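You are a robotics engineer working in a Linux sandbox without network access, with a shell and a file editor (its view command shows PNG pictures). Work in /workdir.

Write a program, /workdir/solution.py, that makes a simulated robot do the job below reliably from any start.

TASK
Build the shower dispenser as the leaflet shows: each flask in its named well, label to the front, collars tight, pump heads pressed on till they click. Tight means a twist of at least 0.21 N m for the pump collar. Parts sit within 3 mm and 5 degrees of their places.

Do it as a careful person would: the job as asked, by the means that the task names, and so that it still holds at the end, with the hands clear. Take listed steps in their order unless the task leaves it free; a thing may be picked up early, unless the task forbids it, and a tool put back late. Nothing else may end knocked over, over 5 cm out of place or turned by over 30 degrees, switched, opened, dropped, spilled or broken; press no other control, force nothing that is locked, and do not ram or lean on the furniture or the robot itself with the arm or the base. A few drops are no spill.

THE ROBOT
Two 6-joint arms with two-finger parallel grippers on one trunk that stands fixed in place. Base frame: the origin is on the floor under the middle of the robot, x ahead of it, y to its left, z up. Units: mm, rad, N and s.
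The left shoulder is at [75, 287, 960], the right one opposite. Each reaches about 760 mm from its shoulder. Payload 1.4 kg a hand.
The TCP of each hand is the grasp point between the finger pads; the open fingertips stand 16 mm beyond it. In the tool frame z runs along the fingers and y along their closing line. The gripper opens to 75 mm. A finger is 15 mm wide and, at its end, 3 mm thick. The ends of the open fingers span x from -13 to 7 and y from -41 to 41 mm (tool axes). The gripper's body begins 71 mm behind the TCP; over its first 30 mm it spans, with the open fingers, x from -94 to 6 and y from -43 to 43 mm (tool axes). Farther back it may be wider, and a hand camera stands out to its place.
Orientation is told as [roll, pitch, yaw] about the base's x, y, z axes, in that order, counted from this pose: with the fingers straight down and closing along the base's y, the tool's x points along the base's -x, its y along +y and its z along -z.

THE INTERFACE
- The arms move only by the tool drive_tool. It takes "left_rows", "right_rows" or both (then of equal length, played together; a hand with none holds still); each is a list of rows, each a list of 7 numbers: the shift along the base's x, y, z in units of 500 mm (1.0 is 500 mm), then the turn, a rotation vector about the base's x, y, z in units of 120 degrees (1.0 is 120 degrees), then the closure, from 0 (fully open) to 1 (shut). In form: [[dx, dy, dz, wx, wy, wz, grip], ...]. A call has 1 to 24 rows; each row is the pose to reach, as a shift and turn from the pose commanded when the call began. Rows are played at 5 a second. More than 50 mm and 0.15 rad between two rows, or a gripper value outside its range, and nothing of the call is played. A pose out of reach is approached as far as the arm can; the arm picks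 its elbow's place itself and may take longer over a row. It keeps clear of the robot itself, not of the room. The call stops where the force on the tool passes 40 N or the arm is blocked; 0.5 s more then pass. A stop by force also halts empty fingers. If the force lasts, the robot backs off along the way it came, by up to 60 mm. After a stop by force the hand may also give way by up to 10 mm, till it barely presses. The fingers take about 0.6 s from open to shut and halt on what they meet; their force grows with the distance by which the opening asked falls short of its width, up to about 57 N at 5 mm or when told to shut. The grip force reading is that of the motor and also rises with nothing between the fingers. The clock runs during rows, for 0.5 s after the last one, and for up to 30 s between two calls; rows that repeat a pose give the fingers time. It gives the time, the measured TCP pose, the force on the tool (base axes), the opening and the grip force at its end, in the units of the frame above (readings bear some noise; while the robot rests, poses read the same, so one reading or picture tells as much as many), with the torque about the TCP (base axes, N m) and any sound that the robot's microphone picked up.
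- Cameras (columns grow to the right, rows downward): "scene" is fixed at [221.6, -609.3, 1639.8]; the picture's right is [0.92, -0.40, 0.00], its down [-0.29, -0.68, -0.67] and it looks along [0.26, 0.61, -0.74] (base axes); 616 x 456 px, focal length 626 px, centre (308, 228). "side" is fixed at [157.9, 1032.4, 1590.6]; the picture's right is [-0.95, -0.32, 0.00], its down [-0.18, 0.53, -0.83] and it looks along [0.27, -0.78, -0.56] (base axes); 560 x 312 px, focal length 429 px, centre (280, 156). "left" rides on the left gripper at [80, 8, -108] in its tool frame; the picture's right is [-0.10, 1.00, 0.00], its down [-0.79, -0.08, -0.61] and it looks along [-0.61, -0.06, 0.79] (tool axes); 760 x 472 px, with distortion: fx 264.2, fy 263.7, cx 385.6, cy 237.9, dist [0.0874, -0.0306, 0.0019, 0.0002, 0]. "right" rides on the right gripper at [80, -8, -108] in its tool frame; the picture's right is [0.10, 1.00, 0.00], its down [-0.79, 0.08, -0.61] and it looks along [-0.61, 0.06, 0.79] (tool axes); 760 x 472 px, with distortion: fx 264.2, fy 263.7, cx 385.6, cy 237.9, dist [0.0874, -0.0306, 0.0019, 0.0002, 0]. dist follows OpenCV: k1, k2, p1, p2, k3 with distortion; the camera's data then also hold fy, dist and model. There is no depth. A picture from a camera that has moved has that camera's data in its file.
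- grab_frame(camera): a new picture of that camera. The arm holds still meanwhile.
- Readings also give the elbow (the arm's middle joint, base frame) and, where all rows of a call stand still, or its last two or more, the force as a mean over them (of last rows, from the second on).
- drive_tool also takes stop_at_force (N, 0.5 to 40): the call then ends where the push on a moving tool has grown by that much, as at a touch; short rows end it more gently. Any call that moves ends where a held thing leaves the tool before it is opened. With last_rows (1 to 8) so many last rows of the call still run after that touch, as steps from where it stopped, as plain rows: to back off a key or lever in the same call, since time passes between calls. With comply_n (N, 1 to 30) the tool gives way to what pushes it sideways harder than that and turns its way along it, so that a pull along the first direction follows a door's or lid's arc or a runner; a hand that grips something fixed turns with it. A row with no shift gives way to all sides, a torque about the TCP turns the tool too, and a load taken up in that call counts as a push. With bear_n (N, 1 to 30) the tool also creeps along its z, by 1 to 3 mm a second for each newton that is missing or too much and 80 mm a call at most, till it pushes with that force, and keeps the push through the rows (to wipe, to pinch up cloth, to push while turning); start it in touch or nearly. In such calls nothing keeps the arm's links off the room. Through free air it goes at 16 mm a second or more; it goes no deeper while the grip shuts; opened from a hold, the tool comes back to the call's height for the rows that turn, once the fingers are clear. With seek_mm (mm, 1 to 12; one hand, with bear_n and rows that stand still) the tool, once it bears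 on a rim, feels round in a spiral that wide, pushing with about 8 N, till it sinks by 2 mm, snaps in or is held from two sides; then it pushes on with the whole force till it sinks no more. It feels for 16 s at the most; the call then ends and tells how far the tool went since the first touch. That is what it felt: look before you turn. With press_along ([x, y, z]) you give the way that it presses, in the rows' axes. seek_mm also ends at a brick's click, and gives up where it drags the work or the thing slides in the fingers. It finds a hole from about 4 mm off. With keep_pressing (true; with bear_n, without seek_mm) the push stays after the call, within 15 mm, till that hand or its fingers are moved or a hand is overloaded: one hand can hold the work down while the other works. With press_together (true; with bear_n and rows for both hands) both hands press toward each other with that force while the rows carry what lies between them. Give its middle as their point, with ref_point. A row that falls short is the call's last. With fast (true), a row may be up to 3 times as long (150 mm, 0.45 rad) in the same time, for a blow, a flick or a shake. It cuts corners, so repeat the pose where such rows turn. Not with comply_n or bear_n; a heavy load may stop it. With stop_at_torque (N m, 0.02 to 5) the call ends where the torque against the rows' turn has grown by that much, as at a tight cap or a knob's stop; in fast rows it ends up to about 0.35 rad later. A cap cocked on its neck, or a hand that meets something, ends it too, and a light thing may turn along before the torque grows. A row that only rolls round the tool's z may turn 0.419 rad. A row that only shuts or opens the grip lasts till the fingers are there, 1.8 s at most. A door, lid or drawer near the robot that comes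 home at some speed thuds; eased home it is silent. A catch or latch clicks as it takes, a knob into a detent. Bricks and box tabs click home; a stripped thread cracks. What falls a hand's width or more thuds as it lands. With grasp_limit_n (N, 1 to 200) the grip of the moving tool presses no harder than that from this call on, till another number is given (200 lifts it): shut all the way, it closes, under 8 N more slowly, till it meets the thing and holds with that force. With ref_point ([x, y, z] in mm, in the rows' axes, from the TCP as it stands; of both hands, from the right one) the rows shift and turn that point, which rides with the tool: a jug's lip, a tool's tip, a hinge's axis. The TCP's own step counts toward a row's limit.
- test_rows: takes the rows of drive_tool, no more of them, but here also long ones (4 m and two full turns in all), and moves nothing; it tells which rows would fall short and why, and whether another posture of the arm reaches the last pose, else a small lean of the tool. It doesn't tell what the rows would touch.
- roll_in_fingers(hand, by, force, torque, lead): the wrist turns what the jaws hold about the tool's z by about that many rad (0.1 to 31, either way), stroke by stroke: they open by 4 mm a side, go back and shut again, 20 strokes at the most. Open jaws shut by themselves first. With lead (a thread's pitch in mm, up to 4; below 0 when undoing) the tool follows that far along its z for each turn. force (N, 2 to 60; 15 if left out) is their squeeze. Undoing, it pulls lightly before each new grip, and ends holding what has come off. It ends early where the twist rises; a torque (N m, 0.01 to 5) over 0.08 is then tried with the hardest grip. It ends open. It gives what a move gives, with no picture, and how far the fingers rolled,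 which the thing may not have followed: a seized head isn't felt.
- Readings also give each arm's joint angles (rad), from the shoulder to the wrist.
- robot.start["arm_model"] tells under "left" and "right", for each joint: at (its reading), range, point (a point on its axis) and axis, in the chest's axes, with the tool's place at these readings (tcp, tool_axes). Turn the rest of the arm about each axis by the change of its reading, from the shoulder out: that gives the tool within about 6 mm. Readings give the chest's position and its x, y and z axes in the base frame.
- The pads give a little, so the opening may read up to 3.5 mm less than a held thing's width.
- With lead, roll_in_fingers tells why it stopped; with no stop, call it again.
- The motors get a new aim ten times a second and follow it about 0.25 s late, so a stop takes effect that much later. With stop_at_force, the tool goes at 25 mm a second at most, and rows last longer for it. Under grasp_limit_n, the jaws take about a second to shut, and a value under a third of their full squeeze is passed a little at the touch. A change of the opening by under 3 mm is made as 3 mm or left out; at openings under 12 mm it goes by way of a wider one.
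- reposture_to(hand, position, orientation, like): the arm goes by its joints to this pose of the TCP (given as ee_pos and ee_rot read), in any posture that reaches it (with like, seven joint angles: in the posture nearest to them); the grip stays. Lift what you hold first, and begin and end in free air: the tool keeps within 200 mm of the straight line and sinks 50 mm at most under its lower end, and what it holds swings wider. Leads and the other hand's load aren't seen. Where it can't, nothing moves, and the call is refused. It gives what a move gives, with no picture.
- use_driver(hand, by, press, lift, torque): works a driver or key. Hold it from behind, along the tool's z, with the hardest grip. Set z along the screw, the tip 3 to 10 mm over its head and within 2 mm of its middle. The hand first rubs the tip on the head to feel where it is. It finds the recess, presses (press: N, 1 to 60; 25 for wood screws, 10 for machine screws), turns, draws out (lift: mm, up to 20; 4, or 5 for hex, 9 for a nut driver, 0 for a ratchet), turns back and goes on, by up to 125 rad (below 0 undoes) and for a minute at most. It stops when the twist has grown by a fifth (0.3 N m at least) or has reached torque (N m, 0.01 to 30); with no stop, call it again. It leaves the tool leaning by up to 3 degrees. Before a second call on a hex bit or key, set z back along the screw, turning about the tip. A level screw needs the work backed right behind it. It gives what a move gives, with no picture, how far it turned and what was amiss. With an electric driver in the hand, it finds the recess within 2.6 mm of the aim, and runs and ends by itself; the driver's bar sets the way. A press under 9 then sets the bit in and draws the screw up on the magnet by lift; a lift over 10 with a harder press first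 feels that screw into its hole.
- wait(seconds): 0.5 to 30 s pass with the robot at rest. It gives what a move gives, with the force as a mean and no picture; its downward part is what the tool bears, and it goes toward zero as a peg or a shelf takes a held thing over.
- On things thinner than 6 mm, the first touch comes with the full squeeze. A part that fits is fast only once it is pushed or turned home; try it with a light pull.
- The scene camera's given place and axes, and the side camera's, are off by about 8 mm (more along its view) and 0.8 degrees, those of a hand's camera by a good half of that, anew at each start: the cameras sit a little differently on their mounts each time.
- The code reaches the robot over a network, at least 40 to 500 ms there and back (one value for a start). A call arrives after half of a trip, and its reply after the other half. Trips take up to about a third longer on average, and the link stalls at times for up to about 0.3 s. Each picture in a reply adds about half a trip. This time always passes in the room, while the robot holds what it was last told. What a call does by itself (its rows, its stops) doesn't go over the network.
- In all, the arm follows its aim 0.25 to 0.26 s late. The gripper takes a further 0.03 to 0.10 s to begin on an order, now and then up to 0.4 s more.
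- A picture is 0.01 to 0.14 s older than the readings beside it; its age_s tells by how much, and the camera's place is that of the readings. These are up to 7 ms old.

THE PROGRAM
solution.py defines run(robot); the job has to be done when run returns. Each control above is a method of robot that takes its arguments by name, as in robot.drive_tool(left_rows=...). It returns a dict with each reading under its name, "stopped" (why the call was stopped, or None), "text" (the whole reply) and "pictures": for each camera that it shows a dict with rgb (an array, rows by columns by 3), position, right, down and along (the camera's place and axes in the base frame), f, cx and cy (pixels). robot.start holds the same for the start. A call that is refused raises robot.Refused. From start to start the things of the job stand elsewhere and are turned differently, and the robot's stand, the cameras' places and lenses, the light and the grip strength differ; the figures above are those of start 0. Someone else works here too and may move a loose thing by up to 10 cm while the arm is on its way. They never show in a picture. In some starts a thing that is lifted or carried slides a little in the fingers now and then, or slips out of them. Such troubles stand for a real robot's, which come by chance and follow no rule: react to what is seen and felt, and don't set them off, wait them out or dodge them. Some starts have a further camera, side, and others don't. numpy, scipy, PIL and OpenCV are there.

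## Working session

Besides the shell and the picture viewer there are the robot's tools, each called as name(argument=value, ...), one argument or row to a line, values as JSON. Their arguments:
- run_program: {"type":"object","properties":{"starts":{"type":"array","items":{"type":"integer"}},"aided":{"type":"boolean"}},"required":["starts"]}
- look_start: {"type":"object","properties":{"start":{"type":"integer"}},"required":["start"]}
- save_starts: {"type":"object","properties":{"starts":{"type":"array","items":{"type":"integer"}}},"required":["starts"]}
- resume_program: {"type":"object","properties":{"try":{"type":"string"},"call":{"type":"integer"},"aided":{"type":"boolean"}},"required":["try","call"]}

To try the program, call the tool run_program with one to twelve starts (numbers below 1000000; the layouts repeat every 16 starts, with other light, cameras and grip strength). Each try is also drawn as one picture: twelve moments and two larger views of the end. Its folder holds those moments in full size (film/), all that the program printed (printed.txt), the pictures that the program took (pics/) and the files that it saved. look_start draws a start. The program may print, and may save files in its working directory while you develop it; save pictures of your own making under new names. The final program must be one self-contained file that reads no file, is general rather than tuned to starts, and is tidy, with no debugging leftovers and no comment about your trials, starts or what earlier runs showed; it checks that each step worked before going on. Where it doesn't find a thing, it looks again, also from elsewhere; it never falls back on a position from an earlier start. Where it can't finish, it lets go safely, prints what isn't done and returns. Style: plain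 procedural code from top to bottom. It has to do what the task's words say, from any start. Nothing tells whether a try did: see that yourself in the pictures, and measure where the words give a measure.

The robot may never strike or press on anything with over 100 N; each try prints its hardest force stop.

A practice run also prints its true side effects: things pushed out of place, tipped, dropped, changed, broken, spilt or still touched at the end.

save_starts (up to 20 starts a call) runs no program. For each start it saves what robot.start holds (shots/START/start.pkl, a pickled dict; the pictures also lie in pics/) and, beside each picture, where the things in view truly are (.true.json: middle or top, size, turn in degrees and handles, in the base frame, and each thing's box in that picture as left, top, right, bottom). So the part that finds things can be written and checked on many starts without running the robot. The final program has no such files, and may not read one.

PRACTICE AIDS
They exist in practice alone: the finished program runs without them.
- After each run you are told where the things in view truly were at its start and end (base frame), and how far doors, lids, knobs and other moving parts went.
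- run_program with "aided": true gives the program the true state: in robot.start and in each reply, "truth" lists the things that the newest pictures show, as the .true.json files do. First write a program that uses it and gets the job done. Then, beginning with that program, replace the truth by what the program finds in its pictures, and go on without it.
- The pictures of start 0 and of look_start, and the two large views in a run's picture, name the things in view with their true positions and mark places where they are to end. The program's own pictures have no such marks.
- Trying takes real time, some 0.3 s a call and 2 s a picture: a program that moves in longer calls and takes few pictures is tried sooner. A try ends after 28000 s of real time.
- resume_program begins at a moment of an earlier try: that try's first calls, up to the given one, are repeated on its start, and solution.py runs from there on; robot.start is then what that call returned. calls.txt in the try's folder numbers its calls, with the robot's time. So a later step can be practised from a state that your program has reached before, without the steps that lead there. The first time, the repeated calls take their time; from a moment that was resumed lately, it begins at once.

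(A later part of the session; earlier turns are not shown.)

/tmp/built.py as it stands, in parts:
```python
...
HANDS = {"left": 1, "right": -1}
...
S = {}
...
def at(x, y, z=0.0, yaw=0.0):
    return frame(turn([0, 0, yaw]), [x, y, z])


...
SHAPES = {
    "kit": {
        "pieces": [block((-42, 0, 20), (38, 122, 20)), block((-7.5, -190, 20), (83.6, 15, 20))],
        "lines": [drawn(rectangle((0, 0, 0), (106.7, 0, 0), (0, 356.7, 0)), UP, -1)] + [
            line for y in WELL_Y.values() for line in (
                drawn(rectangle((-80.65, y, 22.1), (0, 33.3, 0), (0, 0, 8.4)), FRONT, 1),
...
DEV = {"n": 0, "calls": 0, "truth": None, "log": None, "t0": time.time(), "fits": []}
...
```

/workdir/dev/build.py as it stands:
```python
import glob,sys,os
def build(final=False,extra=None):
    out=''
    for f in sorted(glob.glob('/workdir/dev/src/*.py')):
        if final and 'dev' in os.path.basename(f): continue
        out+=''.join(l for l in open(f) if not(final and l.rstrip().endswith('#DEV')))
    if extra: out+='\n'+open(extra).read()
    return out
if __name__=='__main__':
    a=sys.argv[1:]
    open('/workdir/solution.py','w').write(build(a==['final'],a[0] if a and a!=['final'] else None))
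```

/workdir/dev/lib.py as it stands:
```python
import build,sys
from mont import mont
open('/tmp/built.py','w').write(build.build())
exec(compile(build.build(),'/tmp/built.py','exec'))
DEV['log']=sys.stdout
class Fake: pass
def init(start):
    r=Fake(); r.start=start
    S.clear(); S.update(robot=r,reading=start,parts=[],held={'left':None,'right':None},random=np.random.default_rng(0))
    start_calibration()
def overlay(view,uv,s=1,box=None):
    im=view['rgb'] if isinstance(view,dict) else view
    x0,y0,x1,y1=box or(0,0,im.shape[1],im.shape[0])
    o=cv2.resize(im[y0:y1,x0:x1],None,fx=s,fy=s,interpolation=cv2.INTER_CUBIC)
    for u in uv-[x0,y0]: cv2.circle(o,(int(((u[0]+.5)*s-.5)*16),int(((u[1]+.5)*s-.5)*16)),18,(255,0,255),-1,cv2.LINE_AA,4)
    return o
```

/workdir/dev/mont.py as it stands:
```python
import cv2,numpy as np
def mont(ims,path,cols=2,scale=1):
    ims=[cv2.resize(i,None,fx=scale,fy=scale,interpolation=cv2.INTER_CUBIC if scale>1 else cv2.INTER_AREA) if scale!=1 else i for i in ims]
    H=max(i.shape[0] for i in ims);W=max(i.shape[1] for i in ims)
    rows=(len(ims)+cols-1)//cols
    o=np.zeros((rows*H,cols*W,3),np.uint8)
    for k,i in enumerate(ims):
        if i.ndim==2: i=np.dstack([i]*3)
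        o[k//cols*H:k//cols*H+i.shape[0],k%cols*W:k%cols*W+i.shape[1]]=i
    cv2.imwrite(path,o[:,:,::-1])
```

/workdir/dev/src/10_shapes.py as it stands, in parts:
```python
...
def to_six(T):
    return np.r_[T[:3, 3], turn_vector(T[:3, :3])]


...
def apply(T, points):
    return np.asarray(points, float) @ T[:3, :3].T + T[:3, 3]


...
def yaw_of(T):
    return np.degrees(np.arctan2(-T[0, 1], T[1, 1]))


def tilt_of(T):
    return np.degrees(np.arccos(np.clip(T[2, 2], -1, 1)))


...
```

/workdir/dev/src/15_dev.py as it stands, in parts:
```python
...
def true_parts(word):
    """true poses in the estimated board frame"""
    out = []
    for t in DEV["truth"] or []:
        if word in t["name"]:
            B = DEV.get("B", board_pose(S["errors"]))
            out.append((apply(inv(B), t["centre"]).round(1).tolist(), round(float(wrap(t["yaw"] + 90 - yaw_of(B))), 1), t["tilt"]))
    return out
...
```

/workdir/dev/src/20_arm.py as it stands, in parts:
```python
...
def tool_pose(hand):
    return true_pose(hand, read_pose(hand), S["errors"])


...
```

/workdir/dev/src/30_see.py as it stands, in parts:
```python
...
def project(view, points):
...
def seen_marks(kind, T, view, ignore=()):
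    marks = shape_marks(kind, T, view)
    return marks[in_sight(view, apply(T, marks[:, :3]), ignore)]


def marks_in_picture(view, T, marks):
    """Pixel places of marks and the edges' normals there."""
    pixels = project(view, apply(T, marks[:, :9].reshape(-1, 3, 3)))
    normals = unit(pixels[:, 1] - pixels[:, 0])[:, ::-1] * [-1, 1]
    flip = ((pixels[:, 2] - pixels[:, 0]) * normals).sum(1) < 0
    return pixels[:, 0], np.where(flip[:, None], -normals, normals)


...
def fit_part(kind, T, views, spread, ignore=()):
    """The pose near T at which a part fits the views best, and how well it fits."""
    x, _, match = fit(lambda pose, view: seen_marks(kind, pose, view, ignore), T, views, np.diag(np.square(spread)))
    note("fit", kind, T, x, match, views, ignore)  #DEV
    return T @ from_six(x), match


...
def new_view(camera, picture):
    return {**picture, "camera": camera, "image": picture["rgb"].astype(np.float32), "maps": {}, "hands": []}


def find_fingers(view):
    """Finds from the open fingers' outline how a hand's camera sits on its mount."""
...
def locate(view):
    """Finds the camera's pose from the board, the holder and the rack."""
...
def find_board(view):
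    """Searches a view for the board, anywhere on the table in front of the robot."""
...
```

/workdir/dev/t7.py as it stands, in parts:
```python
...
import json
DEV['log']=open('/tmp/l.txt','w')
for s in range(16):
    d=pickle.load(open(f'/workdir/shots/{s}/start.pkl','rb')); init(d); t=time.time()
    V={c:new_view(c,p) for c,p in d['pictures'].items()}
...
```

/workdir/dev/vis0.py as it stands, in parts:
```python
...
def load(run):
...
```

```bash
cd /workdir; ls start0/pics pics v runs/*; python3 -c "
import json
d=json.load(open('shots/0/pics/000_scene.true.json'))
print(d.keys())
for t in d['things']: print(t)
for k in d:
    if k!='things': print(k,d[k])
"
```

```text
pics:

runs/002_start2:
pics

runs/003_start0:
calls.txt
film.png
log.pkl
printed.txt
solution.py

runs/004_start1:
calls.txt
film
film.png
log.pkl
pics
printed.txt
solution.py

runs/004_start6:
calls.txt
film
film.png
log.pkl
pics
printed.txt
solution.py

start0/pics:
000_left.json
000_left.png
000_right.json
000_right.png
000_scene.json
000_scene.png
000_side.json
000_side.png

v:
a.png
b.png
m0.png
m1.png
m2.png
m3.png
dict_keys(['time_s', 'things'])
{'name': 'shampoo flask', 'centre': [465.0, 266.0, 811.0], 'size': [49.0, 49.0, 118.0], 'yaw': -16.0, 'tilt': 0, 'foot_top_z': [752.0, 870.0], 'box': [234, 140, 263, 196]}
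{'name': 'pump stem', 'centre': [474.0, -126.0, 818.0], 'size': [24.0, 24.0, 128.0], 'yaw': -90.0, 'tilt': 0, 'foot_top_z': [754.0, 882.0], 'box': [326, 292, 342, 328]}
{'name': 'conditioner flask', 'centre': [580.0, 320.0, 811.0], 'size': [49.0, 49.0, 118.0], 'yaw': -90.0, 'tilt': 0, 'foot_top_z': [752.0, 870.0], 'box': [277, 109, 307, 166]}
{'name': 'pump stem', 'centre': [542.0, -126.0, 818.0], 'size': [24.0, 24.0, 128.0], 'yaw': -90.0, 'tilt': 0, 'foot_top_z': [754.0, 882.0], 'box': [366, 278, 381, 315]}
{'name': 'shower gel flask', 'centre': [485.0, 374.0, 811.0], 'size': [49.0, 49.0, 118.0], 'yaw': -90.0, 'tilt': 0, 'foot_top_z': [752.0, 870.0], 'box': [225, 105, 255, 161]}
{'name': 'pump stem', 'centre': [610.0, -125.0, 818.0], 'size': [24.0, 24.0, 128.0], 'yaw': -90.0, 'tilt': 0, 'foot_top_z': [754.0, 882.0], 'box': [404, 265, 419, 301]}
{'name': 'pump collar', 'centre': [474.0, -191.0, 763.0], 'size': [33.0, 33.0, 22.0], 'yaw': -90.0, 'tilt': 0, 'foot_top_z': [752.0, 774.0], 'box': [338, 356, 361, 382]}
{'name': 'pump head', 'centre': [478.0, -256.0, 766.0], 'size': [28.0, 51.0, 29.0], 'yaw': -90.0, 'tilt': 0, 'foot_top_z': [752.0, 781.0], 'box': [354, 387, 387, 409]}
{'name': 'pump collar', 'centre': [542.0, -191.0, 763.0], 'size': [33.0, 33.0, 22.0], 'yaw': -90.0, 'tilt': 0, 'foot_top_z': [752.0, 774.0], 'box': [376, 341, 399, 367]}
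{'name': 'pump head', 'centre': [546.0, -256.0, 766.0], 'size': [28.0, 51.0, 29.0], 'yaw': -90.0, 'tilt': 0, 'foot_top_z': [752.0, 781.0], 'box': [394, 371, 426, 393]}
{'name': 'pump collar', 'centre': [610.0, -190.0, 763.0], 'size': [33.0, 33.0, 22.0], 'yaw': -90.0, 'tilt': 0, 'foot_top_z': [752.0, 774.0], 'box': [413, 327, 436, 352]}
{'name': 'pump head', 'centre': [614.0, -255.0, 766.0], 'size': [28.0, 51.0, 29.0], 'yaw': -90.0, 'tilt': 0, 'foot_top_z': [752.0, 781.0], 'box': [433, 356, 464, 378]}
{'name': 'dispenser holder', 'centre': [509.0, 64.0, 772.0], 'size': [244.0, 76.0, 40.0], 'yaw': -90.0, 'tilt': 0, 'foot_top_z': [752.0, 792.0], 'box': [265, 189, 356, 308]}
{'name': 'dispenser kit board', 'centre': [551.0, 64.0, 766.0], 'size': [720.0, 220.0, 52.0], 'yaw': -90.0, 'tilt': 0, 'foot_top_z': [740.0, 792.0], 'box': [216, 121, 485, 436]}
time_s 0.0
```

View /workdir/start0/pics/000_scene.png

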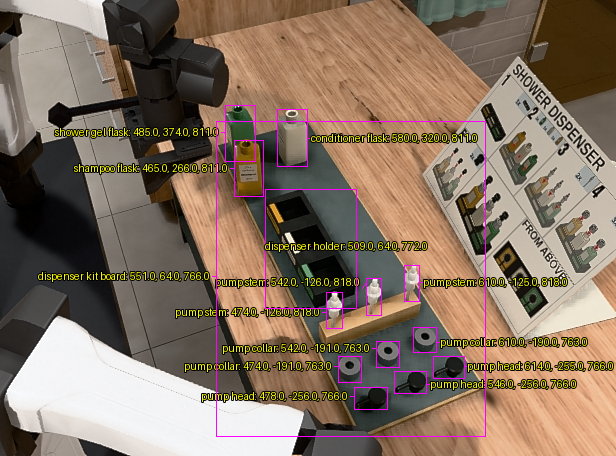

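```bash
cd /workdir/dev; cat > /tmp/a.py <<'E'
import sys; sys.path.insert(0,'/workdir/dev')
import pickle,json,numpy as np
from mont import mont
d=pickle.load(open('/workdir/shots/1/start.pkl','rb'))
mont([d['pictures'][c]['rgb'] for c in ('left','right','side','scene')],'/workdir/v/a.png')
for s in range(16):
    T={}
    for c in ('scene','side','left','right'):
        for t in json.load(open(f'/workdir/shots/{s}/pics/000_{c}.true.json'))['things']: T[(t['name'],tuple(t['centre']))]=t
    b=[t for t in T.values() if 'board' in t['name']][0]
    y=np.radians(b['yaw']+90); R=np.array([[np.cos(y),-np.sin(y)],[np.sin(y),np.cos(y)]])
    def f(t):
        p=R.T@(np.array(t['centre'][:2])-b['centre'][:2]); return '(%d,%d,%d°)'%(round(p[0]),round(p[1]),(t['yaw']-b['yaw']+180)%360-180)
    print(s,b['centre'][:2],b['yaw']+90,*[w[0]+':'+' '.join(f(t) for t in T.values() if w in t['name']) for w in('shampoo','conditioner','gel','collar','head')])
E
python3 /tmp/a.py; cat vis0.py | head -40
```

```text
0 [551.0, 64.0] 0.0 s:(-86,202,74°) c:(29,256,0°) g:(-66,310,0°) c:(-77,-255,0°) (-9,-255,0°) (59,-254,0°) h:(-73,-320,0°) (-5,-320,0°) (63,-319,0°)
1 [563.0, 68.0] -2.0 s:(-83,191,25°) c:(47,258,-23°) g:(-66,310,0°) c:(-77,-256,0°) (-9,-255,0°) (39,-255,77°) h:(-74,-321,0°) (-6,-320,0°) (62,-320,0°)
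2 [550.0, 86.0] -5.0 s:(-66,200,0°) c:(30,256,0°) g:(-65,309,0°) c:(-77,-255,0°) (-9,-255,0°) (58,-255,0°) h:(-73,-320,0°) (-5,-320,0°) (62,-320,0°)
3 [524.0, 95.0] 4.0 s:(-64,200,0°) c:(31,254,0°) g:(-68,299,88°) c:(-79,-255,0°) (-12,-255,0°) (63,-264,134°) h:(-76,-319,0°) (-8,-320,0°) (60,-321,0°)
4 [547.0, 78.0] 2.0 s:(-63,200,0°) c:(32,254,0°) g:(-62,310,0°) c:(-80,-254,0°) (-12,-255,0°) (56,-256,0°) h:(-67,-346,104°) (-9,-320,0°) (88,-319,-105°)
5 [564.0, 62.0] -6.0 s:(-81,200,15°) c:(32,255,0°) g:(-63,311,0°) c:(-80,-254,0°) (-12,-255,0°) (56,-255,0°) h:(-77,-319,0°) (-10,-320,0°) (59,-320,0°)
6 [559.0, -53.0] -3.0 s:(-66,200,0°) c:(30,255,0°) g:(-65,310,0°) c:(-78,-255,0°) (3,-252,65°) (57,-239,100°) h:(-74,-320,0°) (-9,-322,127°) (62,-320,0°)
7 [552.0, -49.0] -4.0 s:(-66,199,0°) c:(28,255,0°) g:(-67,309,0°) c:(-75,-256,0°) (-6,-270,-17°) (61,-254,0°) h:(-69,-322,-179°) (-4,-320,0°) (64,-319,0°)
8 [537.0, 22.0] 2.0 s:(-64,200,0°) c:(32,254,0°) g:(-83,294,-55°) c:(-63,-254,-28°) (-12,-255,0°) (48,-240,-72°) h:(-77,-320,0°) (-9,-320,0°) (59,-320,0°)
9 [548.0, 27.0] 0.0 s:(-63,200,0°) c:(32,255,0°) g:(-57,295,-139°) c:(-80,-255,0°) (-12,-255,0°) (63,-271,-29°) h:(-83,-331,-97°) (-9,-320,0°) (59,-321,0°)
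10 [545.0, 56.0] 2.0 s:(-66,200,0°) c:(29,255,0°) g:(-60,326,155°) c:(-78,-254,0°) (-21,-245,20°) (75,-258,-7°) h:(-74,-320,0°) (-6,-320,0°) (62,-319,0°)
11 [554.0, 71.0] -6.0 s:(-66,199,0°) c:(28,255,0°) g:(-67,310,0°) c:(-76,-255,0°) (-8,-255,0°) (50,-240,-37°) h:(-72,-320,0°) (-6,-329,-67°) (64,-320,0°)
12 [544.0, 57.0] 3.0 s:(-66,200,0°) c:(29,255,0°) g:(-66,310,0°) c:(-77,-255,0°) (-9,-255,0°) (58,-255,0°) h:(-67,-320,109°) (-7,-320,0°) (61,-320,0°)
13 [540.0, -11.0] -6.0 s:(-70,181,-168°) c:(30,254,0°) g:(-66,310,0°) c:(-61,-269,-159°) (-9,-255,0°) (58,-255,0°) h:(-74,-320,0°) (-7,-320,0°) (66,-330,-64°)
14 [556.0, 29.0] -7.0 s:(-84,193,-95°) c:(48,242,-125°) g:(-74,315,-69°) c:(-58,-266,-168°) (-9,-255,0°) (58,-255,0°) h:(-74,-320,0°) (-6,-320,0°) (62,-320,0°)
15 [525.0, 93.0] 5.0 s:(-66,199,0°) c:(28,255,0°) g:(-55,301,-23°) c:(-77,-255,0°) (-8,-255,0°) (74,-268,35°) h:(-72,-321,0°) (-5,-320,0°) (63,-320,0°)
import numpy as np, cv2, pickle
from scipy.spatial.transform import Rotation as Rot
from mont import mont
np.set_printoptions(precision=2,suppress=True,linewidth=170)
def rv(v): return Rot.from_rotvec(v).as_matrix()
def vr(R): return Rot.from_matrix(R).as_rotvec()
def frame(R,t):
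    T=np.eye(4);T[:3,:3]=R;T[:3,3]=t;return T
inv=np.linalg.inv
def cam_pose(p):
    R=np.array([p['right'],p['down'],p['along']]).T
    return frame(Rot.from_matrix(R).as_matrix(),p['position'])
def project(p,T,P):
    X=(P-T[:3,3])@T[:3,:3]
    z=np.maximum(X[...,2],1.)
    x,y=X[...,0]/z,X[...,1]/z
    k1,k2,p1,p2,k3=p.get('dist',np.zeros(5))
    r=np.minimum(x*x+y*y,3.0); g=1+r*(k1+r*(k2+r*k3))
    return np.stack([p['f']*(x*g+2*p1*x*y+p2*(r+2*x*x))+p['cx']-OFF,p.get('fy',p['f'])*(y*g+p1*(r+2*y*y)+2*p2*x*y)+p['cy']-OFF],-1)
OFF=0.5
def load(run):
    L=pickle.load(open(f'/workdir/runs/{run}/log.pkl','rb'))
    out=[];last=None
    for t,r in L:
        if 'clock' in r: last=r
        for c,p in r.get('pictures',{}).items():
            if isinstance(p['rgb'],bytes): p['rgb']=cv2.imdecode(np.frombuffer(p['rgb'],np.uint8),1)
            out.append({**p,'cam':c,'tag':t,'read':last,'truth':r.get('truth')})
    return out
def zoom(im,x0,y0,x1,y1,s,grid=20):
    o=cv2.resize(im[y0:y1,x0:x1],None,fx=s,fy=s,interpolation=cv2.INTER_CUBIC).copy()
    if grid:
        for x in range((x0//grid+1)*grid,x1,grid):
            cv2.line(o,(int((x-x0+.5)*s),0),(int((x-x0+.5)*s),8),(0,255,255)); cv2.putText(o,str(x),(int((x-x0)*s)-10,20),0,.35,(0,255,255))
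        for y in range((y0//grid+1)*grid,y1,grid):
            cv2.line(o,(0,int((y-y0+.5)*s)),(8,int((y-y0+.5)*s)),(0,255,255)); cv2.putText(o,str(y),(10,int((y-y0)*s)+5),0,.35,(0,255,255))
    return o
```

View /workdir/v/a.png

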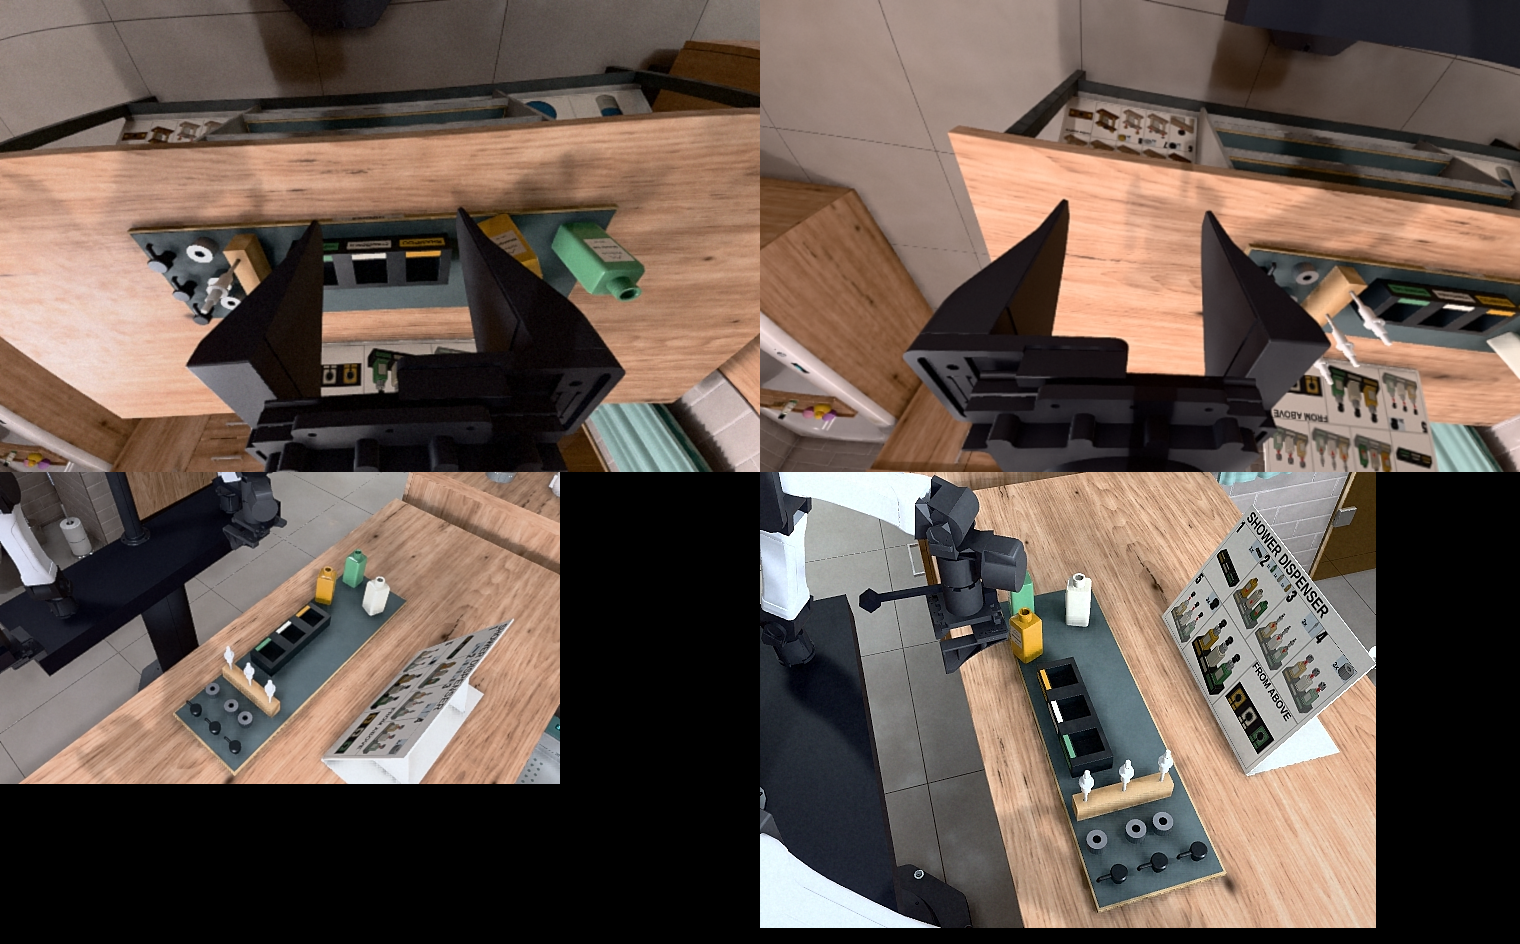

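```bash
cd /workdir/dev; cat > t8.py <<'E'
from lib import *
import vis0,json
DEV['log']=open('/tmp/l.txt','w')
def replay(run,s):
    L=vis0.load(run)
    d=pickle.load(open(f'/workdir/shots/{s}/start.pkl','rb')); init(d)
    V={c:new_view(c,p) for c,p in d['pictures'].items()}
    find_board(V['scene'])
    for h in HANDS: find_fingers(V[h])
    for c in('side','left','right'): locate(V[c])
    out=[]
    for p in L[4:]:
        S['reading']=p['read']; v=locate(new_view(p['cam'],p)); v['maps']={}; out.append(v)
        print(len(out)-1,p['cam'],p['tag'],v['located'],v['pose'][:3,3], (tool_pose(p['cam'])[:3,3],round(yaw_of(tool_pose(p['cam']))),round(180-tilt_of(tool_pose(p['cam'])))) if p['cam'] in HANDS else '')
    return out
if __name__=='__main__':
    for run,s in(('004_start1',1),('004_start6',6)):
        t=time.time(); o=replay(run,s); print(time.time()-t)
        for v in o: del v['image']
        pickle.dump((o,{k:v for k,v in S.items() if k!='robot'}),open(f'/tmp/views{s}.pkl','wb'))
E
python3 t8.py
```

```text
0 right snap True [-212.17 -217.85  259.99] (array([ -96.9 , -182.35,  193.38]), 15, 24)
1 right snap True [-222.26 -157.38  286.96] (array([-106.58, -152.31,  212.33]), -1, 20)
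2 right snap True [-193.47 -130.16  242.03] (array([-71.99, -75.14, 207.52]), 22, 39)
3 right snap True [-219.68  -41.93  242.86] (array([-107.01,   32.3 ,  215.15]), 31, 42)
4 right snap True [-216.86  -41.2   243.42] (array([-103.88,   32.9 ,  216.65]), 31, 42)
5 right snap True [-218.31  -41.48  241.74] (array([-105.34,   32.3 ,  214.08]), 31, 42)
6 right snap True [-217.64  -40.44  242.81] (array([-104.6 ,   33.51,  215.88]), 31, 42)
7 right snap True [-218.46  -42.2   241.65] (array([-105.57,   31.58,  213.65]), 31, 41)
8 right snap True [-218.18  -41.53  243.62] (array([-105.14,   32.27,  216.28]), 31, 42)
9 right snap True [-104.83 -142.71  232.47] (array([-71.67,  -9.31, 224.23]), 74, 50)
10 right snap True [-114.21 -194.46  258.38] (array([-74.23, -74.45, 204.05]), 70, 30)
11 right snap True [-173.68  -80.78  241.93] (array([-100.76,   35.69,  233.61]), 56, 50)
12 right snap True [-188.63   15.11  220.2 ] (array([-56.88,  53.98, 228.52]), 14, 57)
13 right snap True [-148.72 -252.42  302.86] (array([ -81.69, -158.38,  228.02]), 53, 20)
14 right snap True [-147.07 -252.35  303.02] (array([ -80.12, -158.09,  228.4 ]), 53, 21)
15 right snap True [-148.37 -252.49  301.41] (array([ -81.79, -158.52,  226.11]), 53, 20)
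16 right snap True [-148.42 -251.72  302.  ] (array([ -81.57, -157.76,  226.91]), 53, 20)
17 right snap True [-148.56 -252.28  301.43] (array([ -81.76, -158.31,  226.32]), 53, 20)
18 right snap True [-148.1 -252.4  304.6] (array([ -81.04, -158.13,  230.08]), 53, 21)
19 right snap True [-155.92 -177.34  303.66] (array([-101.06,  -67.23,  242.06]), 62, 27)
20 right snap True [-204.09 -165.37  250.11] (array([ -80.41, -138.2 ,  196.28]), 10, 30)
21 right snap True [-242.5  -223.85  317.29] (array([-142.76, -158.29,  248.85]), 31, 23)
22 right snap True [-157.51  -71.03  247.25] (array([-125.26,   62.39,  237.88]), 74, 49)
23 right snap True [-144.49 -123.32  259.91] (array([-123.96,   10.07,  233.17]), 80, 42)
24 right snap True [-214.63 -152.96  318.58] (array([-139.58,  -57.6 ,  253.72]), 50, 25)
25 right snap True [-198.04 -217.76  325.96] (array([-152.62, -109.66,  253.98]), 66, 22)
26 left snap True [-192.7    17.93  307.3 ] (array([-76.2 ,   6.37, 238.05]), -2, 21)
27 left snap True [-244.17  200.8   272.66] (array([-147.12,  156.5 ,  188.37]), -21, 14)
28 left snap True [-154.24   72.25  278.58] (array([-74.28, -11.87, 207.83]), -43, 21)
29 left snap True [-214.7     6.59  294.01] (array([-104.49,  -30.82,  223.89]), -15, 21)
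30 left snap True [-213.82    6.58  295.37] (array([-103.42,  -31.01,  225.63]), -15, 21)
31 left snap True [-215.38    6.93  294.86] (array([-105.32,  -30.36,  224.42]), -15, 21)
32 left snap True [-215.92    8.35  294.75] (array([-105.98,  -29.04,  224.15]), -15, 21)
33 left snap True [-215.85    7.77  295.54] (array([-105.63,  -29.86,  225.52]), -15, 21)
34 left snap True [-215.91    7.27  297.91] (array([-105.46,  -30.26,  228.21]), -15, 21)
35 left snap True [-195.54   57.67  314.1 ] (array([-78.53,  54.9 , 245.07]), 2, 21)
36 left snap True [-205.8   156.41  259.61] (array([-114.83,   82.7 ,  190.74]), -36, 21)
37 left snap True [-233.31    5.68  261.32] (array([-122.6 ,  -39.76,  197.05]), -19, 24)
38 left snap True [-232.71   96.64  283.32] (array([-136.  ,   40.41,  206.25]), -27, 17)
39 left snap True [-191.53  188.48  319.26] (array([-87.09, 161.45, 236.68]), -11, 14)
40 left snap True [-189.81  188.39  319.66] (array([-85.42, 161.37, 237.01]), -11, 14)
41 left snap True [-191.59  188.44  318.33] (array([-87.72, 161.53, 234.99]), -11, 14)
42 left snap True [-191.35  189.39  318.64] (array([-87.54, 162.22, 235.3 ]), -11, 14)
43 left snap True [-191.83  188.58  318.36] (array([-87.99, 161.48, 235.04]), -11, 14)
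44 left snap True [-192.01  188.28  320.41] (array([-88.09, 161.11, 237.21]), -11, 14)
45 left snap True [-190.12   52.81  267.03] (array([-112.64,  -30.28,  192.57]), -44, 19)
46 left snap True [-229.54   92.27  326.15] (array([-115.45,   92.29,  252.47]), 3, 19)
47 left snap True [-179.78  132.21  319.65] (array([-67.64,  96.99, 251.64]), -14, 22)
48 left snap True [-236.54  111.56  280.29] (array([-143.61,   67.75,  191.51]), -21, 11)
49 left snap True [-142.96  113.35  299.95] (array([-65.09,  19.89, 239.58]), -47, 25)
50 left snap True [-129.72  144.39  245.57] (array([-46.23,  48.61, 197.61]), -46, 31)
51 left snap True [-189.52    3.52  272.  ] (array([-70.19,  -9.79, 208.61]), -3, 24)
52 left snap True [-180.5   147.66  304.77] (array([-146.98,   19.47,  275.8 ]), -72, 40)
53 right snap True [-222.26 -182.24  252.37] (array([-114.35, -105.41,  214.95]), 33, 37)
54 left snap True [-181.    147.42  305.19] (array([-147.28,   19.34,  276.14]), -72, 39)
55 left snap True [-181.07  147.33  305.47] (array([-147.36,   19.29,  276.36]), -72, 39)
56 left snap True [-181.11  147.28  305.64] (array([-147.39,   19.25,  276.49]), -72, 39)
57 left snap True [-181.12  147.24  305.77] (array([-147.41,   19.24,  276.59]), -72, 39)
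58 scene snap True [-264.71 -660.75  964.56] 
59 side snap True [ 405.46 -541.14  919.91] 
14.49034333229065
0 right snap True [-216.92 -188.11  259.24] (array([ -96.52, -185.34,  190.34]), -2, 22)
1 right snap True [-214.4  -128.22  290.84] (array([-103.36, -155.93,  212.4 ]), -18, 18)
2 right snap True [-190.72 -105.57  268.81] (array([-71.1 , -79.15, 203.71]), 9, 24)
3 right snap True [-215.29  -19.88  277.71] (array([-103.97,   28.17,  210.31]), 20, 23)
4 right snap True [-213.32  -19.35  277.2 ] (array([-101.95,   28.6 ,  209.82]), 20, 23)
5 right snap True [-214.92  -20.06  277.28] (array([-103.82,   27.69,  209.31]), 20, 23)
6 right snap True [-214.98  -19.54  277.91] (array([-103.7 ,   28.12,  210.16]), 20, 23)
7 right snap True [-214.38  -20.35  277.91] (array([-103.2 ,   27.4 ,  210.06]), 20, 23)
8 right snap True [-214.51  -19.9   280.32] (array([-103.12,   27.96,  212.9 ]), 20, 23)
9 right snap True [-125.06 -131.25  263.3 ] (array([-70.36, -11.98, 218.73]), 63, 33)
10 right snap True [-134.31 -174.51  282.88] (array([-77.07, -77.68, 202.01]), 56, 16)
11 right snap True [-184.59  -64.91  276.11] (array([-96.77,  30.47, 227.32]), 45, 31)
12 right snap True [-184.75   30.34  251.97] (array([-51.61,  47.86, 218.3 ]), 5, 38)
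13 right snap True [-165.37 -230.23  312.1 ] (array([ -80.42, -159.77,  228.51]), 37, 15)
14 right snap True [-164.46 -230.48  312.36] (array([ -79.62, -159.66,  228.97]), 37, 15)
15 right snap True [-166.9  -230.85  311.59] (array([ -82.53, -160.27,  227.53]), 37, 15)
16 right snap True [-167.17 -230.3   311.17] (array([ -82.79, -159.65,  227.17]), 37, 15)
17 right snap True [-167.27 -231.92  310.56] (array([ -83.01, -160.93,  226.74]), 37, 15)
18 right snap True [-167.53 -231.49  312.87] (array([ -83.04, -160.46,  229.32]), 37, 15)
19 right snap True [-165.12 -154.42  324.07] (array([-97.21, -69.48, 238.46]), 48, 14)
20 right snap True [-197.9  -140.29  267.98] (array([ -80.43, -144.18,  194.84]), -6, 20)
21 right snap True [-258.24 -195.04  316.64] (array([-143.35, -159.84,  247.93]), 14, 22)
22 right snap True [-174.18  -59.19  285.16] (array([-123.84,   59.1 ,  233.81]), 64, 30)
23 right snap True [-165.32 -111.15  292.06] (array([-125.21,    4.43,  227.32]), 68, 24)
24 right snap True [-224.76 -133.56  330.36] (array([-137.57,  -62.42,  249.79]), 36, 16)
25 right snap True [-224.17 -208.53  322.46] (array([-151.4 , -114.34,  251.82]), 50, 21)
26 left snap True [-208.81   41.11  287.32] (array([-80.7 ,   0.39, 243.82]), -15, 37)
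27 left snap True [-224.72  226.4   275.68] (array([-141.96,  153.06,  187.71]), -39, 16)
28 left snap True [-145.52   95.42  257.33] (array([-75.3 , -18.41, 211.84]), -56, 36)
29 left snap True [-224.29   30.5   265.52] (array([-106.8 ,  -37.84,  227.03]), -27, 39)
30 left snap True [-223.13   30.7   267.44] (array([-105.52,  -37.8 ,  229.58]), -27, 39)
31 left snap True [-224.9    31.04  266.44] (array([-107.3 ,  -37.19,  228.07]), -27, 39)
32 left snap True [-225.63   32.75  265.52] (array([-108.2 ,  -35.49,  226.64]), -27, 39)
33 left snap True [-224.64   30.88  266.25] (array([-106.72,  -37.14,  228.51]), -27, 39)
34 left snap True [-225.07   30.24  267.98] (array([-106.96,  -37.6 ,  230.55]), -27, 39)
35 left snap True [-207.53   84.35  294.17] (array([-78.89,  50.15, 246.96]), -12, 35)
36 left snap True [-192.25  179.74  256.76] (array([-115.22,   77.91,  196.58]), -50, 29)
37 left snap True [-239.45   29.12  228.37] (array([-125.56,  -47.8 ,  196.47]), -31, 41)
38 left snap True [-225.74  119.73  276.35] (array([-135.84,   33.29,  210.35]), -41, 27)
39 left snap True [-189.74  214.74  318.72] (array([-88.65, 156.87, 239.06]), -27, 20)
40 left snap True [-186.66  214.26  317.68] (array([-85.65, 156.28, 237.98]), -27, 20)
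41 left snap True [-188.74  215.17  317.05] (array([-88.28, 157.3 , 236.59]), -27, 20)
42 left snap True [-188.75  216.78  317.04] (array([-88.36, 158.94, 236.46]), -27, 20)
43 left snap True [-188.69  215.34  317.52] (array([-87.93, 157.61, 237.33]), -27, 20)
44 left snap True [-187.64  215.08  320.38] (array([-86.48, 157.19, 240.82]), -27, 20)
45 left snap True [-182.6    78.85  240.13] (array([-112.69,  -34.65,  194.02]), -56, 35)
46 left snap True [-237.1   117.19  323.01] (array([-117.7 ,   83.91,  255.68]), -12, 26)
47 left snap True [-181.07  161.3   307.27] (array([-68.32,  93.56, 256.29]), -28, 33)
48 left snap True [-228.07  131.77  277.47] (array([-143.48,   61.9 ,  188.85]), -36, 15)
49 left snap True [-126.96  132.66  280.62] (array([-65.15,  11.17, 244.63]), -60, 40)
50 left snap True [-110.57  164.39  227.07] (array([-43.61,  42.96, 201.35]), -58, 44)
51 left snap True [-204.07   27.2   243.04] (array([-73.92, -14.67, 208.44]), -15, 40)
52 left snap True [-185.27  265.05  314.93] (array([-152.15,  132.72,  279.42]), -73, 40)
53 right snap True [-226.87  -69.3   247.07] (array([-117.8 ,    6.68,  208.58]), 32, 36)
54 left snap True [-185.54  265.07  315.34] (array([-152.37,  132.79,  279.76]), -73, 40)
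55 left snap True [-185.67  265.09  315.58] (array([-152.47,  132.83,  279.96]), -73, 40)
56 left snap True [-185.73  265.09  315.71] (array([-152.52,  132.85,  280.07]), -73, 40)
57 left snap True [-185.78  265.1   315.82] (array([-152.56,  132.87,  280.16]), -73, 40)
58 scene snap True [-373.24  661.74  601.15] 
59 side snap True [   43.31 -1077.66   776.25] 
13.693220853805542
```

```bash
cd /workdir/dev; cat > t9.py <<'E'
from lib import *
DEV['log']=open('/tmp/l.txt','w')
def loadv(s):
    o,st=pickle.load(open(f'/tmp/views{s}.pkl','rb')); S.update(st)
    for v in o: v['image']=v['rgb'].astype(np.float32)
    T={}
    for v in o:
        for t in v['truth']: T[(t['name'],tuple(t['centre']))]=t
    DEV['truth']=list(T.values()); b=[t for t in DEV['truth'] if 'board' in t['name']][0]
    DEV['B']=at(*b['centre'][:2],752,b['yaw']+90)
    return o
def crop(v,kind,T,ignore=(),size=300,draw=True):
    uv=marks_in_picture(v,T,seen_marks(kind,T,v,ignore))[0]
    al=project(v,apply(T,np.vstack([p['points'] for p in SHAPES[kind]['pieces']])))
    c=(al.min(0)+al.max(0))/2; h=int((al.max(0)-al.min(0)).max()/2+8)
    x0,y0=np.maximum((c-h).astype(int),0)
    return overlay(v,uv if draw else uv[:0],size/(2*h),(x0,y0,x0+2*h,y0+2*h))
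if __name__=='__main__':
  ims=[]
  for s in (1,6):
    o=loadv(s)
    for kind in ('flask','stem','collar','head'):
        for c,yaw,_ in true_parts(kind):
            T=at(c[0],c[1],2 if kind=='stem' else 0,yaw)
            if kind=='head': T=T@at(11.5,0)
            S['parts'].append({'kind':kind,'pose':T})
    for p in S['parts']:
        vs=[o[k] for k in((27,39,36,3,12) if p['kind']=='flask' else (0,1,20,13,37))]
        p['pose'],m=fit_part(p['kind'],p['pose'],vs,[3,3,.01,.01,.01,3],[p])
        print(p['kind'],to_six(p['pose']),round(m,2),[round(float(fit_part(p['kind'],p['pose'],[v],[.1,.1,.01,.01,.01,.1],[p])[1]),2) for v in vs+o[58:]])
    for k in (0,1,2,3,6,9,10,11):
        p=S['parts'][k]; ims.append(crop(o[27 if k<3 else 0],p['kind'],p['pose'],[p],370))
  mont(ims,'/workdir/v/a.png',4)
E
python3 t9.py
```

```text
flask [-81.98 192.47   0.     0.    -0.    23.7 ] 0.5 [0.52, 0.59, 0.39, 0.48, 0.14, 0.43, 0.37]
flask [ 48.89 258.8    0.     0.     0.   -22.43] 0.5 [0.54, 0.62, 0.43, 0.45, 0.25, 0.53, 0.71]
flask [-64.58 310.94  -0.    -0.    -0.     0.8 ] 0.39 [0.41, 0.34, 0.0, 0.38, 0.19, 0.35, 0.52]
stem [ -78.62 -190.24    2.      0.     -0.      0.31] 0.4 [0.36, 0.38, 0.3, 0.25, 0.42, 0.6, 0.66]
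stem [  -9.95 -190.24    2.      0.     -0.      0.11] 0.48 [0.42, 0.44, 0.41, 0.4, 0.44, 0.54, 0.62]
stem [  58.71 -190.27    2.      0.      0.     -0.63] 0.53 [0.39, 0.47, 0.48, 0.34, 0.59, 0.4, 0.56]
collar [ -77.39 -255.84    0.     -0.     -0.      0.23] 0.39 [0.37, 0.31, 0.0, 0.0, 0.43, 0.46, 0.57]
collar [  -9.77 -255.49    0.     -0.     -0.      0.65] 0.29 [0.27, 0.3, 0.26, 0.0, 0.27, 0.62, 0.57]
collar [  39.55 -255.34    0.     -0.     -0.     76.89] 0.43 [0.44, 0.4, 0.4, 0.4, 0.33, 0.41, 0.49]
head [ -62.41 -321.09   -0.      0.      0.      0.36] 0.5 [0.42, 0.45, 0.0, 0.0, 0.47, 0.5, 0.61]
head [   5.91 -320.97    0.      0.      0.      0.35] 0.47 [0.41, 0.48, 0.4, 0.0, 0.38, 0.48, 0.62]
head [  74.47 -321.23    0.      0.      0.     -1.03] 0.59 [0.51, 0.57, 0.53, 0.0, 0.52, 0.45, 0.61]
flask [-65.02 200.49   0.     0.    -0.    -0.37] 0.45 [0.63, 0.37, 0.0, 0.43, 0.2, 0.46, 0.52]
flask [ 30.44 255.25   0.    -0.    -0.     0.49] 0.43 [0.48, 0.63, 0.0, 0.27, 0.21, 0.34, 0.59]
flask [-65.45 311.41  -0.    -0.    -0.    -3.13] 0.51 [0.41, 0.0, 0.0, 0.5, 0.43, 0.27, 0.42]
stem [ -78.52 -190.21    2.      0.     -0.     -0.04] 0.42 [0.33, 0.43, 0.36, 0.32, 0.41, 0.43, 0.56]
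stem [  -9.93 -190.15    2.      0.     -0.      0.19] 0.53 [0.39, 0.51, 0.42, 0.44, 0.57, 0.42, 0.5]
stem [  58.57 -190.13    2.      0.     -0.      0.61] 0.59 [0.48, 0.56, 0.51, 0.45, 0.64, 0.0, 0.6]
collar [ -78.2  -255.52    0.     -0.     -0.      0.06] 0.33 [0.23, 0.3, 0.24, 0.0, 0.49, 0.65, 0.65]
collar [   3.77 -253.03   -0.     -0.     -0.     65.03] 0.39 [0.33, 0.4, 0.31, 0.31, 0.59, 0.61, 0.54]
collar [  57.53 -241.24    0.     -0.     -0.     99.77] 0.42 [0.4, 0.35, 0.4, 0.36, 0.55, 0.48, 0.46]
head [ -62.79 -320.9    -0.      0.      0.     -1.36] 0.51 [0.48, 0.53, 0.45, 0.0, 0.41, 0.41, 0.55]
head [ -16.26 -314.06   -0.      0.     -0.    127.64] 0.56 [0.49, 0.61, 0.52, 0.0, 0.37, 0.54, 0.56]
head [  74.63 -321.18   -0.      0.      0.     -0.76] 0.61 [0.61, 0.51, 0.56, 0.46, 0.58, 0.09, 0.46]
```

View /workdir/v/a.png

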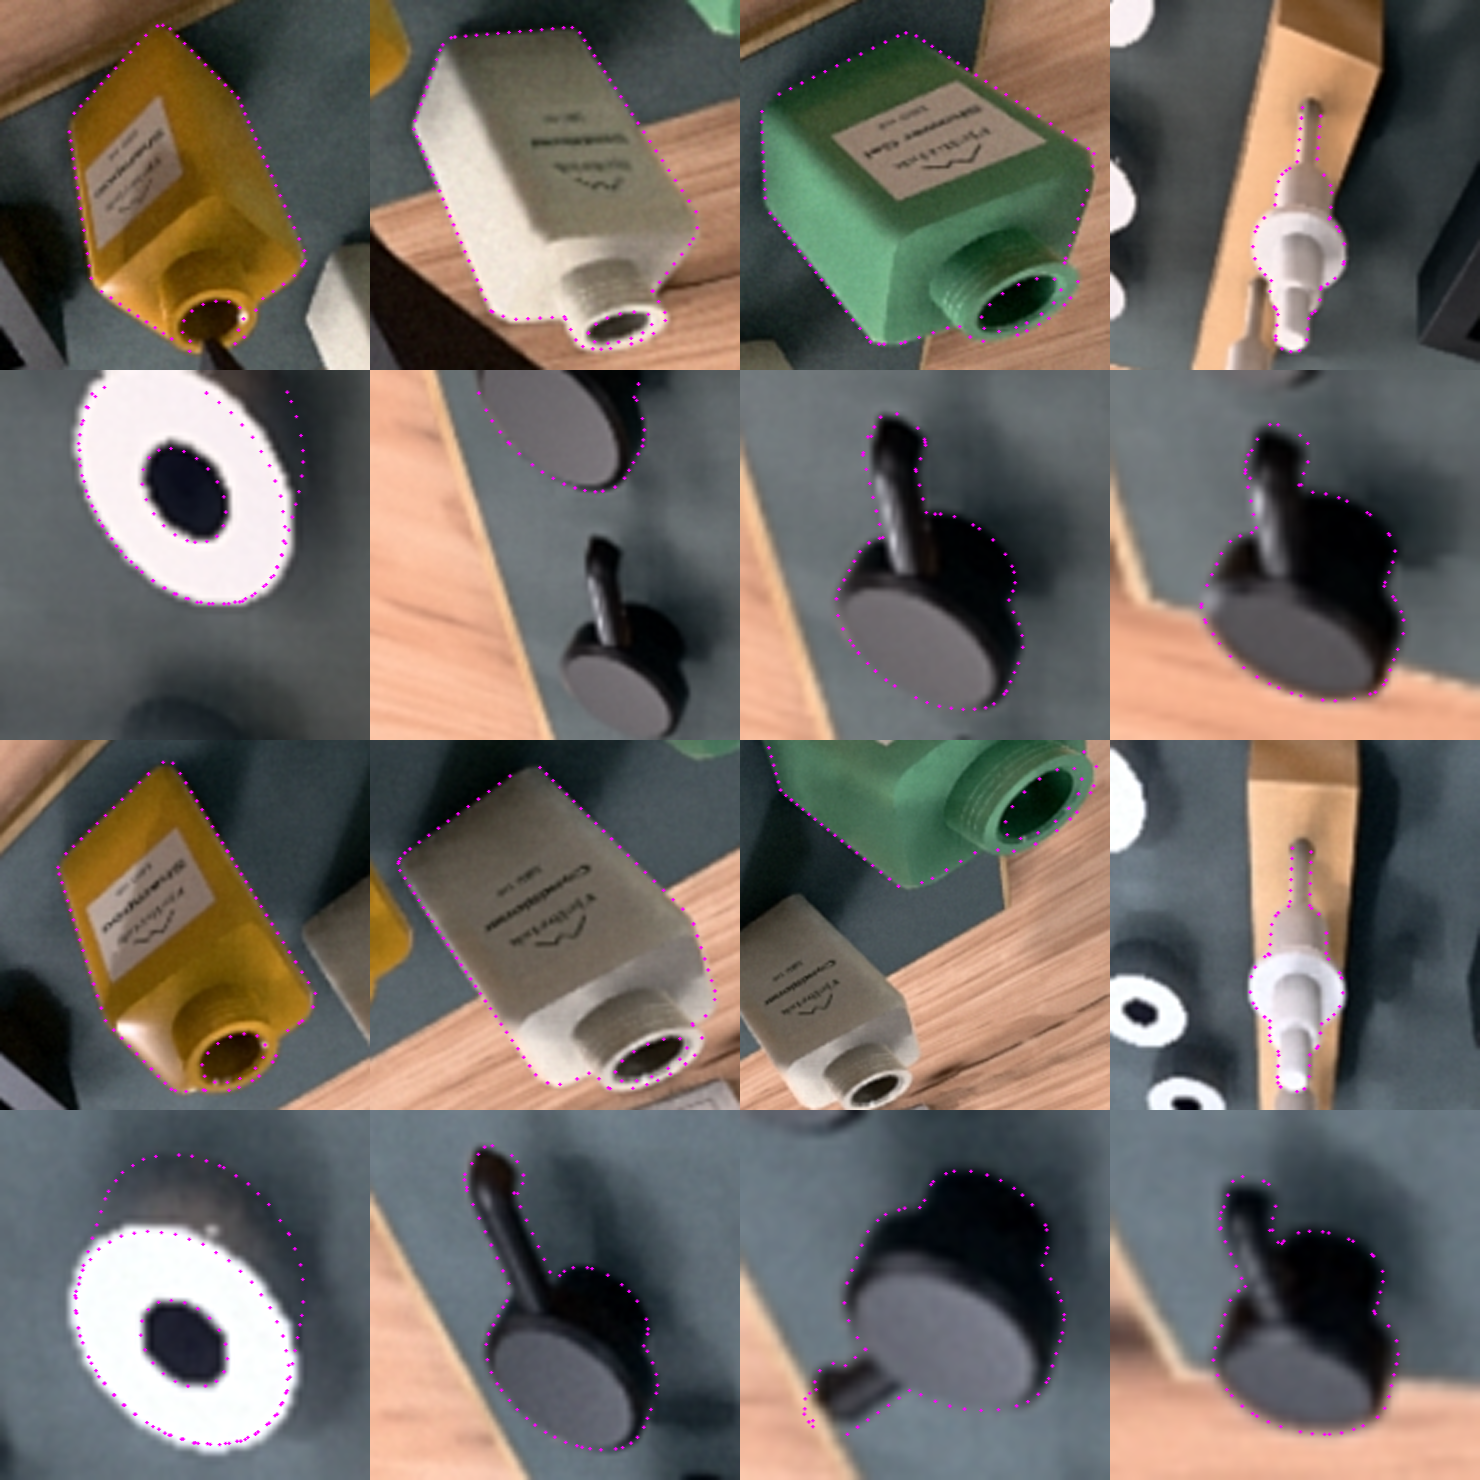

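```bash
cd /workdir/dev; cat > /tmp/a.py <<'E'
import pickle,json,numpy as np
for s in range(16):
    T={}
    for c in ('scene','side','left','right'):
        for t in json.load(open(f'/workdir/shots/{s}/pics/000_{c}.true.json'))['things']: T[(t['name'],tuple(t['centre']))]=t
    b=[t for t in T.values() if 'board' in t['name']][0]
    y=np.radians(b['yaw']+90); R=np.array([[np.cos(y),-np.sin(y)],[np.sin(y),np.cos(y)]])
    def f(t):
        p=R.T@(np.array(t['centre'][:2])-b['centre'][:2]); return '(%.1f,%.1f,%d)'%(p[0],p[1],t['tilt'])
    print(s,sorted({tuple(int(x) for x in t['size']) for t in T.values()}),*[' '.join(f(t) for t in T.values() if w in t['name']) for w in('stem','holder')])
E
python3 /tmp/a.py
```

```text
0 [(24, 24, 128), (28, 51, 29), (33, 33, 22), (49, 49, 118), (244, 76, 40), (720, 220, 52)] (-77.0,-190.0,0) (-9.0,-190.0,0) (59.0,-189.0,0) (-42.0,0.0,0)
1 [(24, 24, 128), (28, 51, 29), (33, 33, 22), (49, 49, 118), (244, 76, 40), (720, 220, 52)] (-77.4,-190.8,0) (-9.4,-190.4,0) (58.7,-190.1,0) (-42.0,-0.5,0)
2 [(24, 24, 128), (28, 51, 29), (33, 33, 22), (49, 49, 118), (244, 76, 40), (720, 220, 52)] (-77.7,-190.5,0) (-9.5,-189.6,0) (58.7,-189.6,0) (-42.2,0.3,0)
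3 [(24, 24, 128), (28, 51, 29), (33, 33, 22), (49, 49, 118), (244, 76, 40), (720, 220, 52)] (-79.4,-189.9,0) (-11.3,-189.7,0) (56.9,-190.4,0) (-42.1,-0.1,0)
4 [(24, 24, 128), (28, 51, 29), (33, 33, 22), (49, 49, 118), (244, 76, 40), (720, 220, 52)] (-79.7,-189.3,0) (-11.6,-189.7,0) (56.4,-191.1,0) (-42.0,0.5,0)
5 [(24, 24, 128), (28, 51, 29), (33, 33, 22), (49, 49, 118), (244, 76, 40), (720, 220, 52)] (-79.6,-189.4,0) (-11.3,-189.2,0) (56.2,-190.2,0) (-42.3,0.6,0)
6 [(24, 24, 128), (28, 51, 29), (33, 33, 22), (49, 49, 118), (244, 76, 40), (720, 220, 52)] (-77.1,-190.3,0) (-10.1,-189.8,0) (58.0,-190.2,0) (-42.0,-0.2,0)
7 [(24, 24, 128), (28, 51, 29), (33, 33, 22), (49, 49, 118), (244, 76, 40), (720, 220, 52)] (-75.9,-190.8,0) (-7.8,-190.0,0) (60.3,-189.3,0) (-41.0,-0.9,0)
8 [(24, 24, 128), (28, 51, 29), (33, 33, 22), (49, 49, 118), (244, 76, 40), (720, 220, 52)] (-79.7,-189.3,0) (-11.6,-189.7,0) (56.4,-191.1,0) (-42.0,0.5,0)
9 [(24, 24, 128), (28, 51, 29), (33, 33, 22), (49, 49, 118), (244, 76, 40), (720, 220, 52)] (-79.0,-190.0,0) (-11.0,-190.0,0) (57.0,-191.0,0) (-42.0,0.0,0)
10 [(24, 24, 128), (28, 51, 29), (33, 33, 22), (49, 49, 118), (244, 76, 40), (720, 220, 52)] (-77.7,-189.4,0) (-9.6,-189.8,0) (58.4,-189.2,0) (-42.0,0.5,0)
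11 [(24, 24, 128), (28, 51, 29), (33, 33, 22), (49, 49, 118), (244, 76, 40), (720, 220, 52)] (-76.4,-191.0,0) (-8.2,-189.9,0) (59.2,-189.9,0) (-42.2,-0.4,0)
12 [(24, 24, 128), (28, 51, 29), (33, 33, 22), (49, 49, 118), (244, 76, 40), (720, 220, 52)] (-78.1,-190.2,0) (-9.9,-189.7,0) (58.1,-190.3,0) (-42.0,0.2,0)
13 [(24, 24, 128), (28, 51, 29), (33, 33, 22), (49, 49, 118), (244, 76, 40), (720, 220, 52)] (-77.5,-190.1,0) (-10.2,-190.1,0) (58.2,-190.0,0) (-42.2,-0.4,0)
14 [(24, 24, 128), (28, 51, 29), (33, 33, 22), (49, 49, 118), (244, 76, 40), (720, 220, 52)] (-77.3,-190.8,0) (-9.8,-190.6,0) (58.6,-190.3,0) (-42.3,-0.2,0)
15 [(24, 24, 128), (28, 51, 29), (33, 33, 22), (49, 49, 118), (244, 76, 40), (720, 220, 52)] (-76.9,-191.0,0) (-8.6,-190.0,0) (59.7,-189.9,0) (-42.2,-0.3,0)
```

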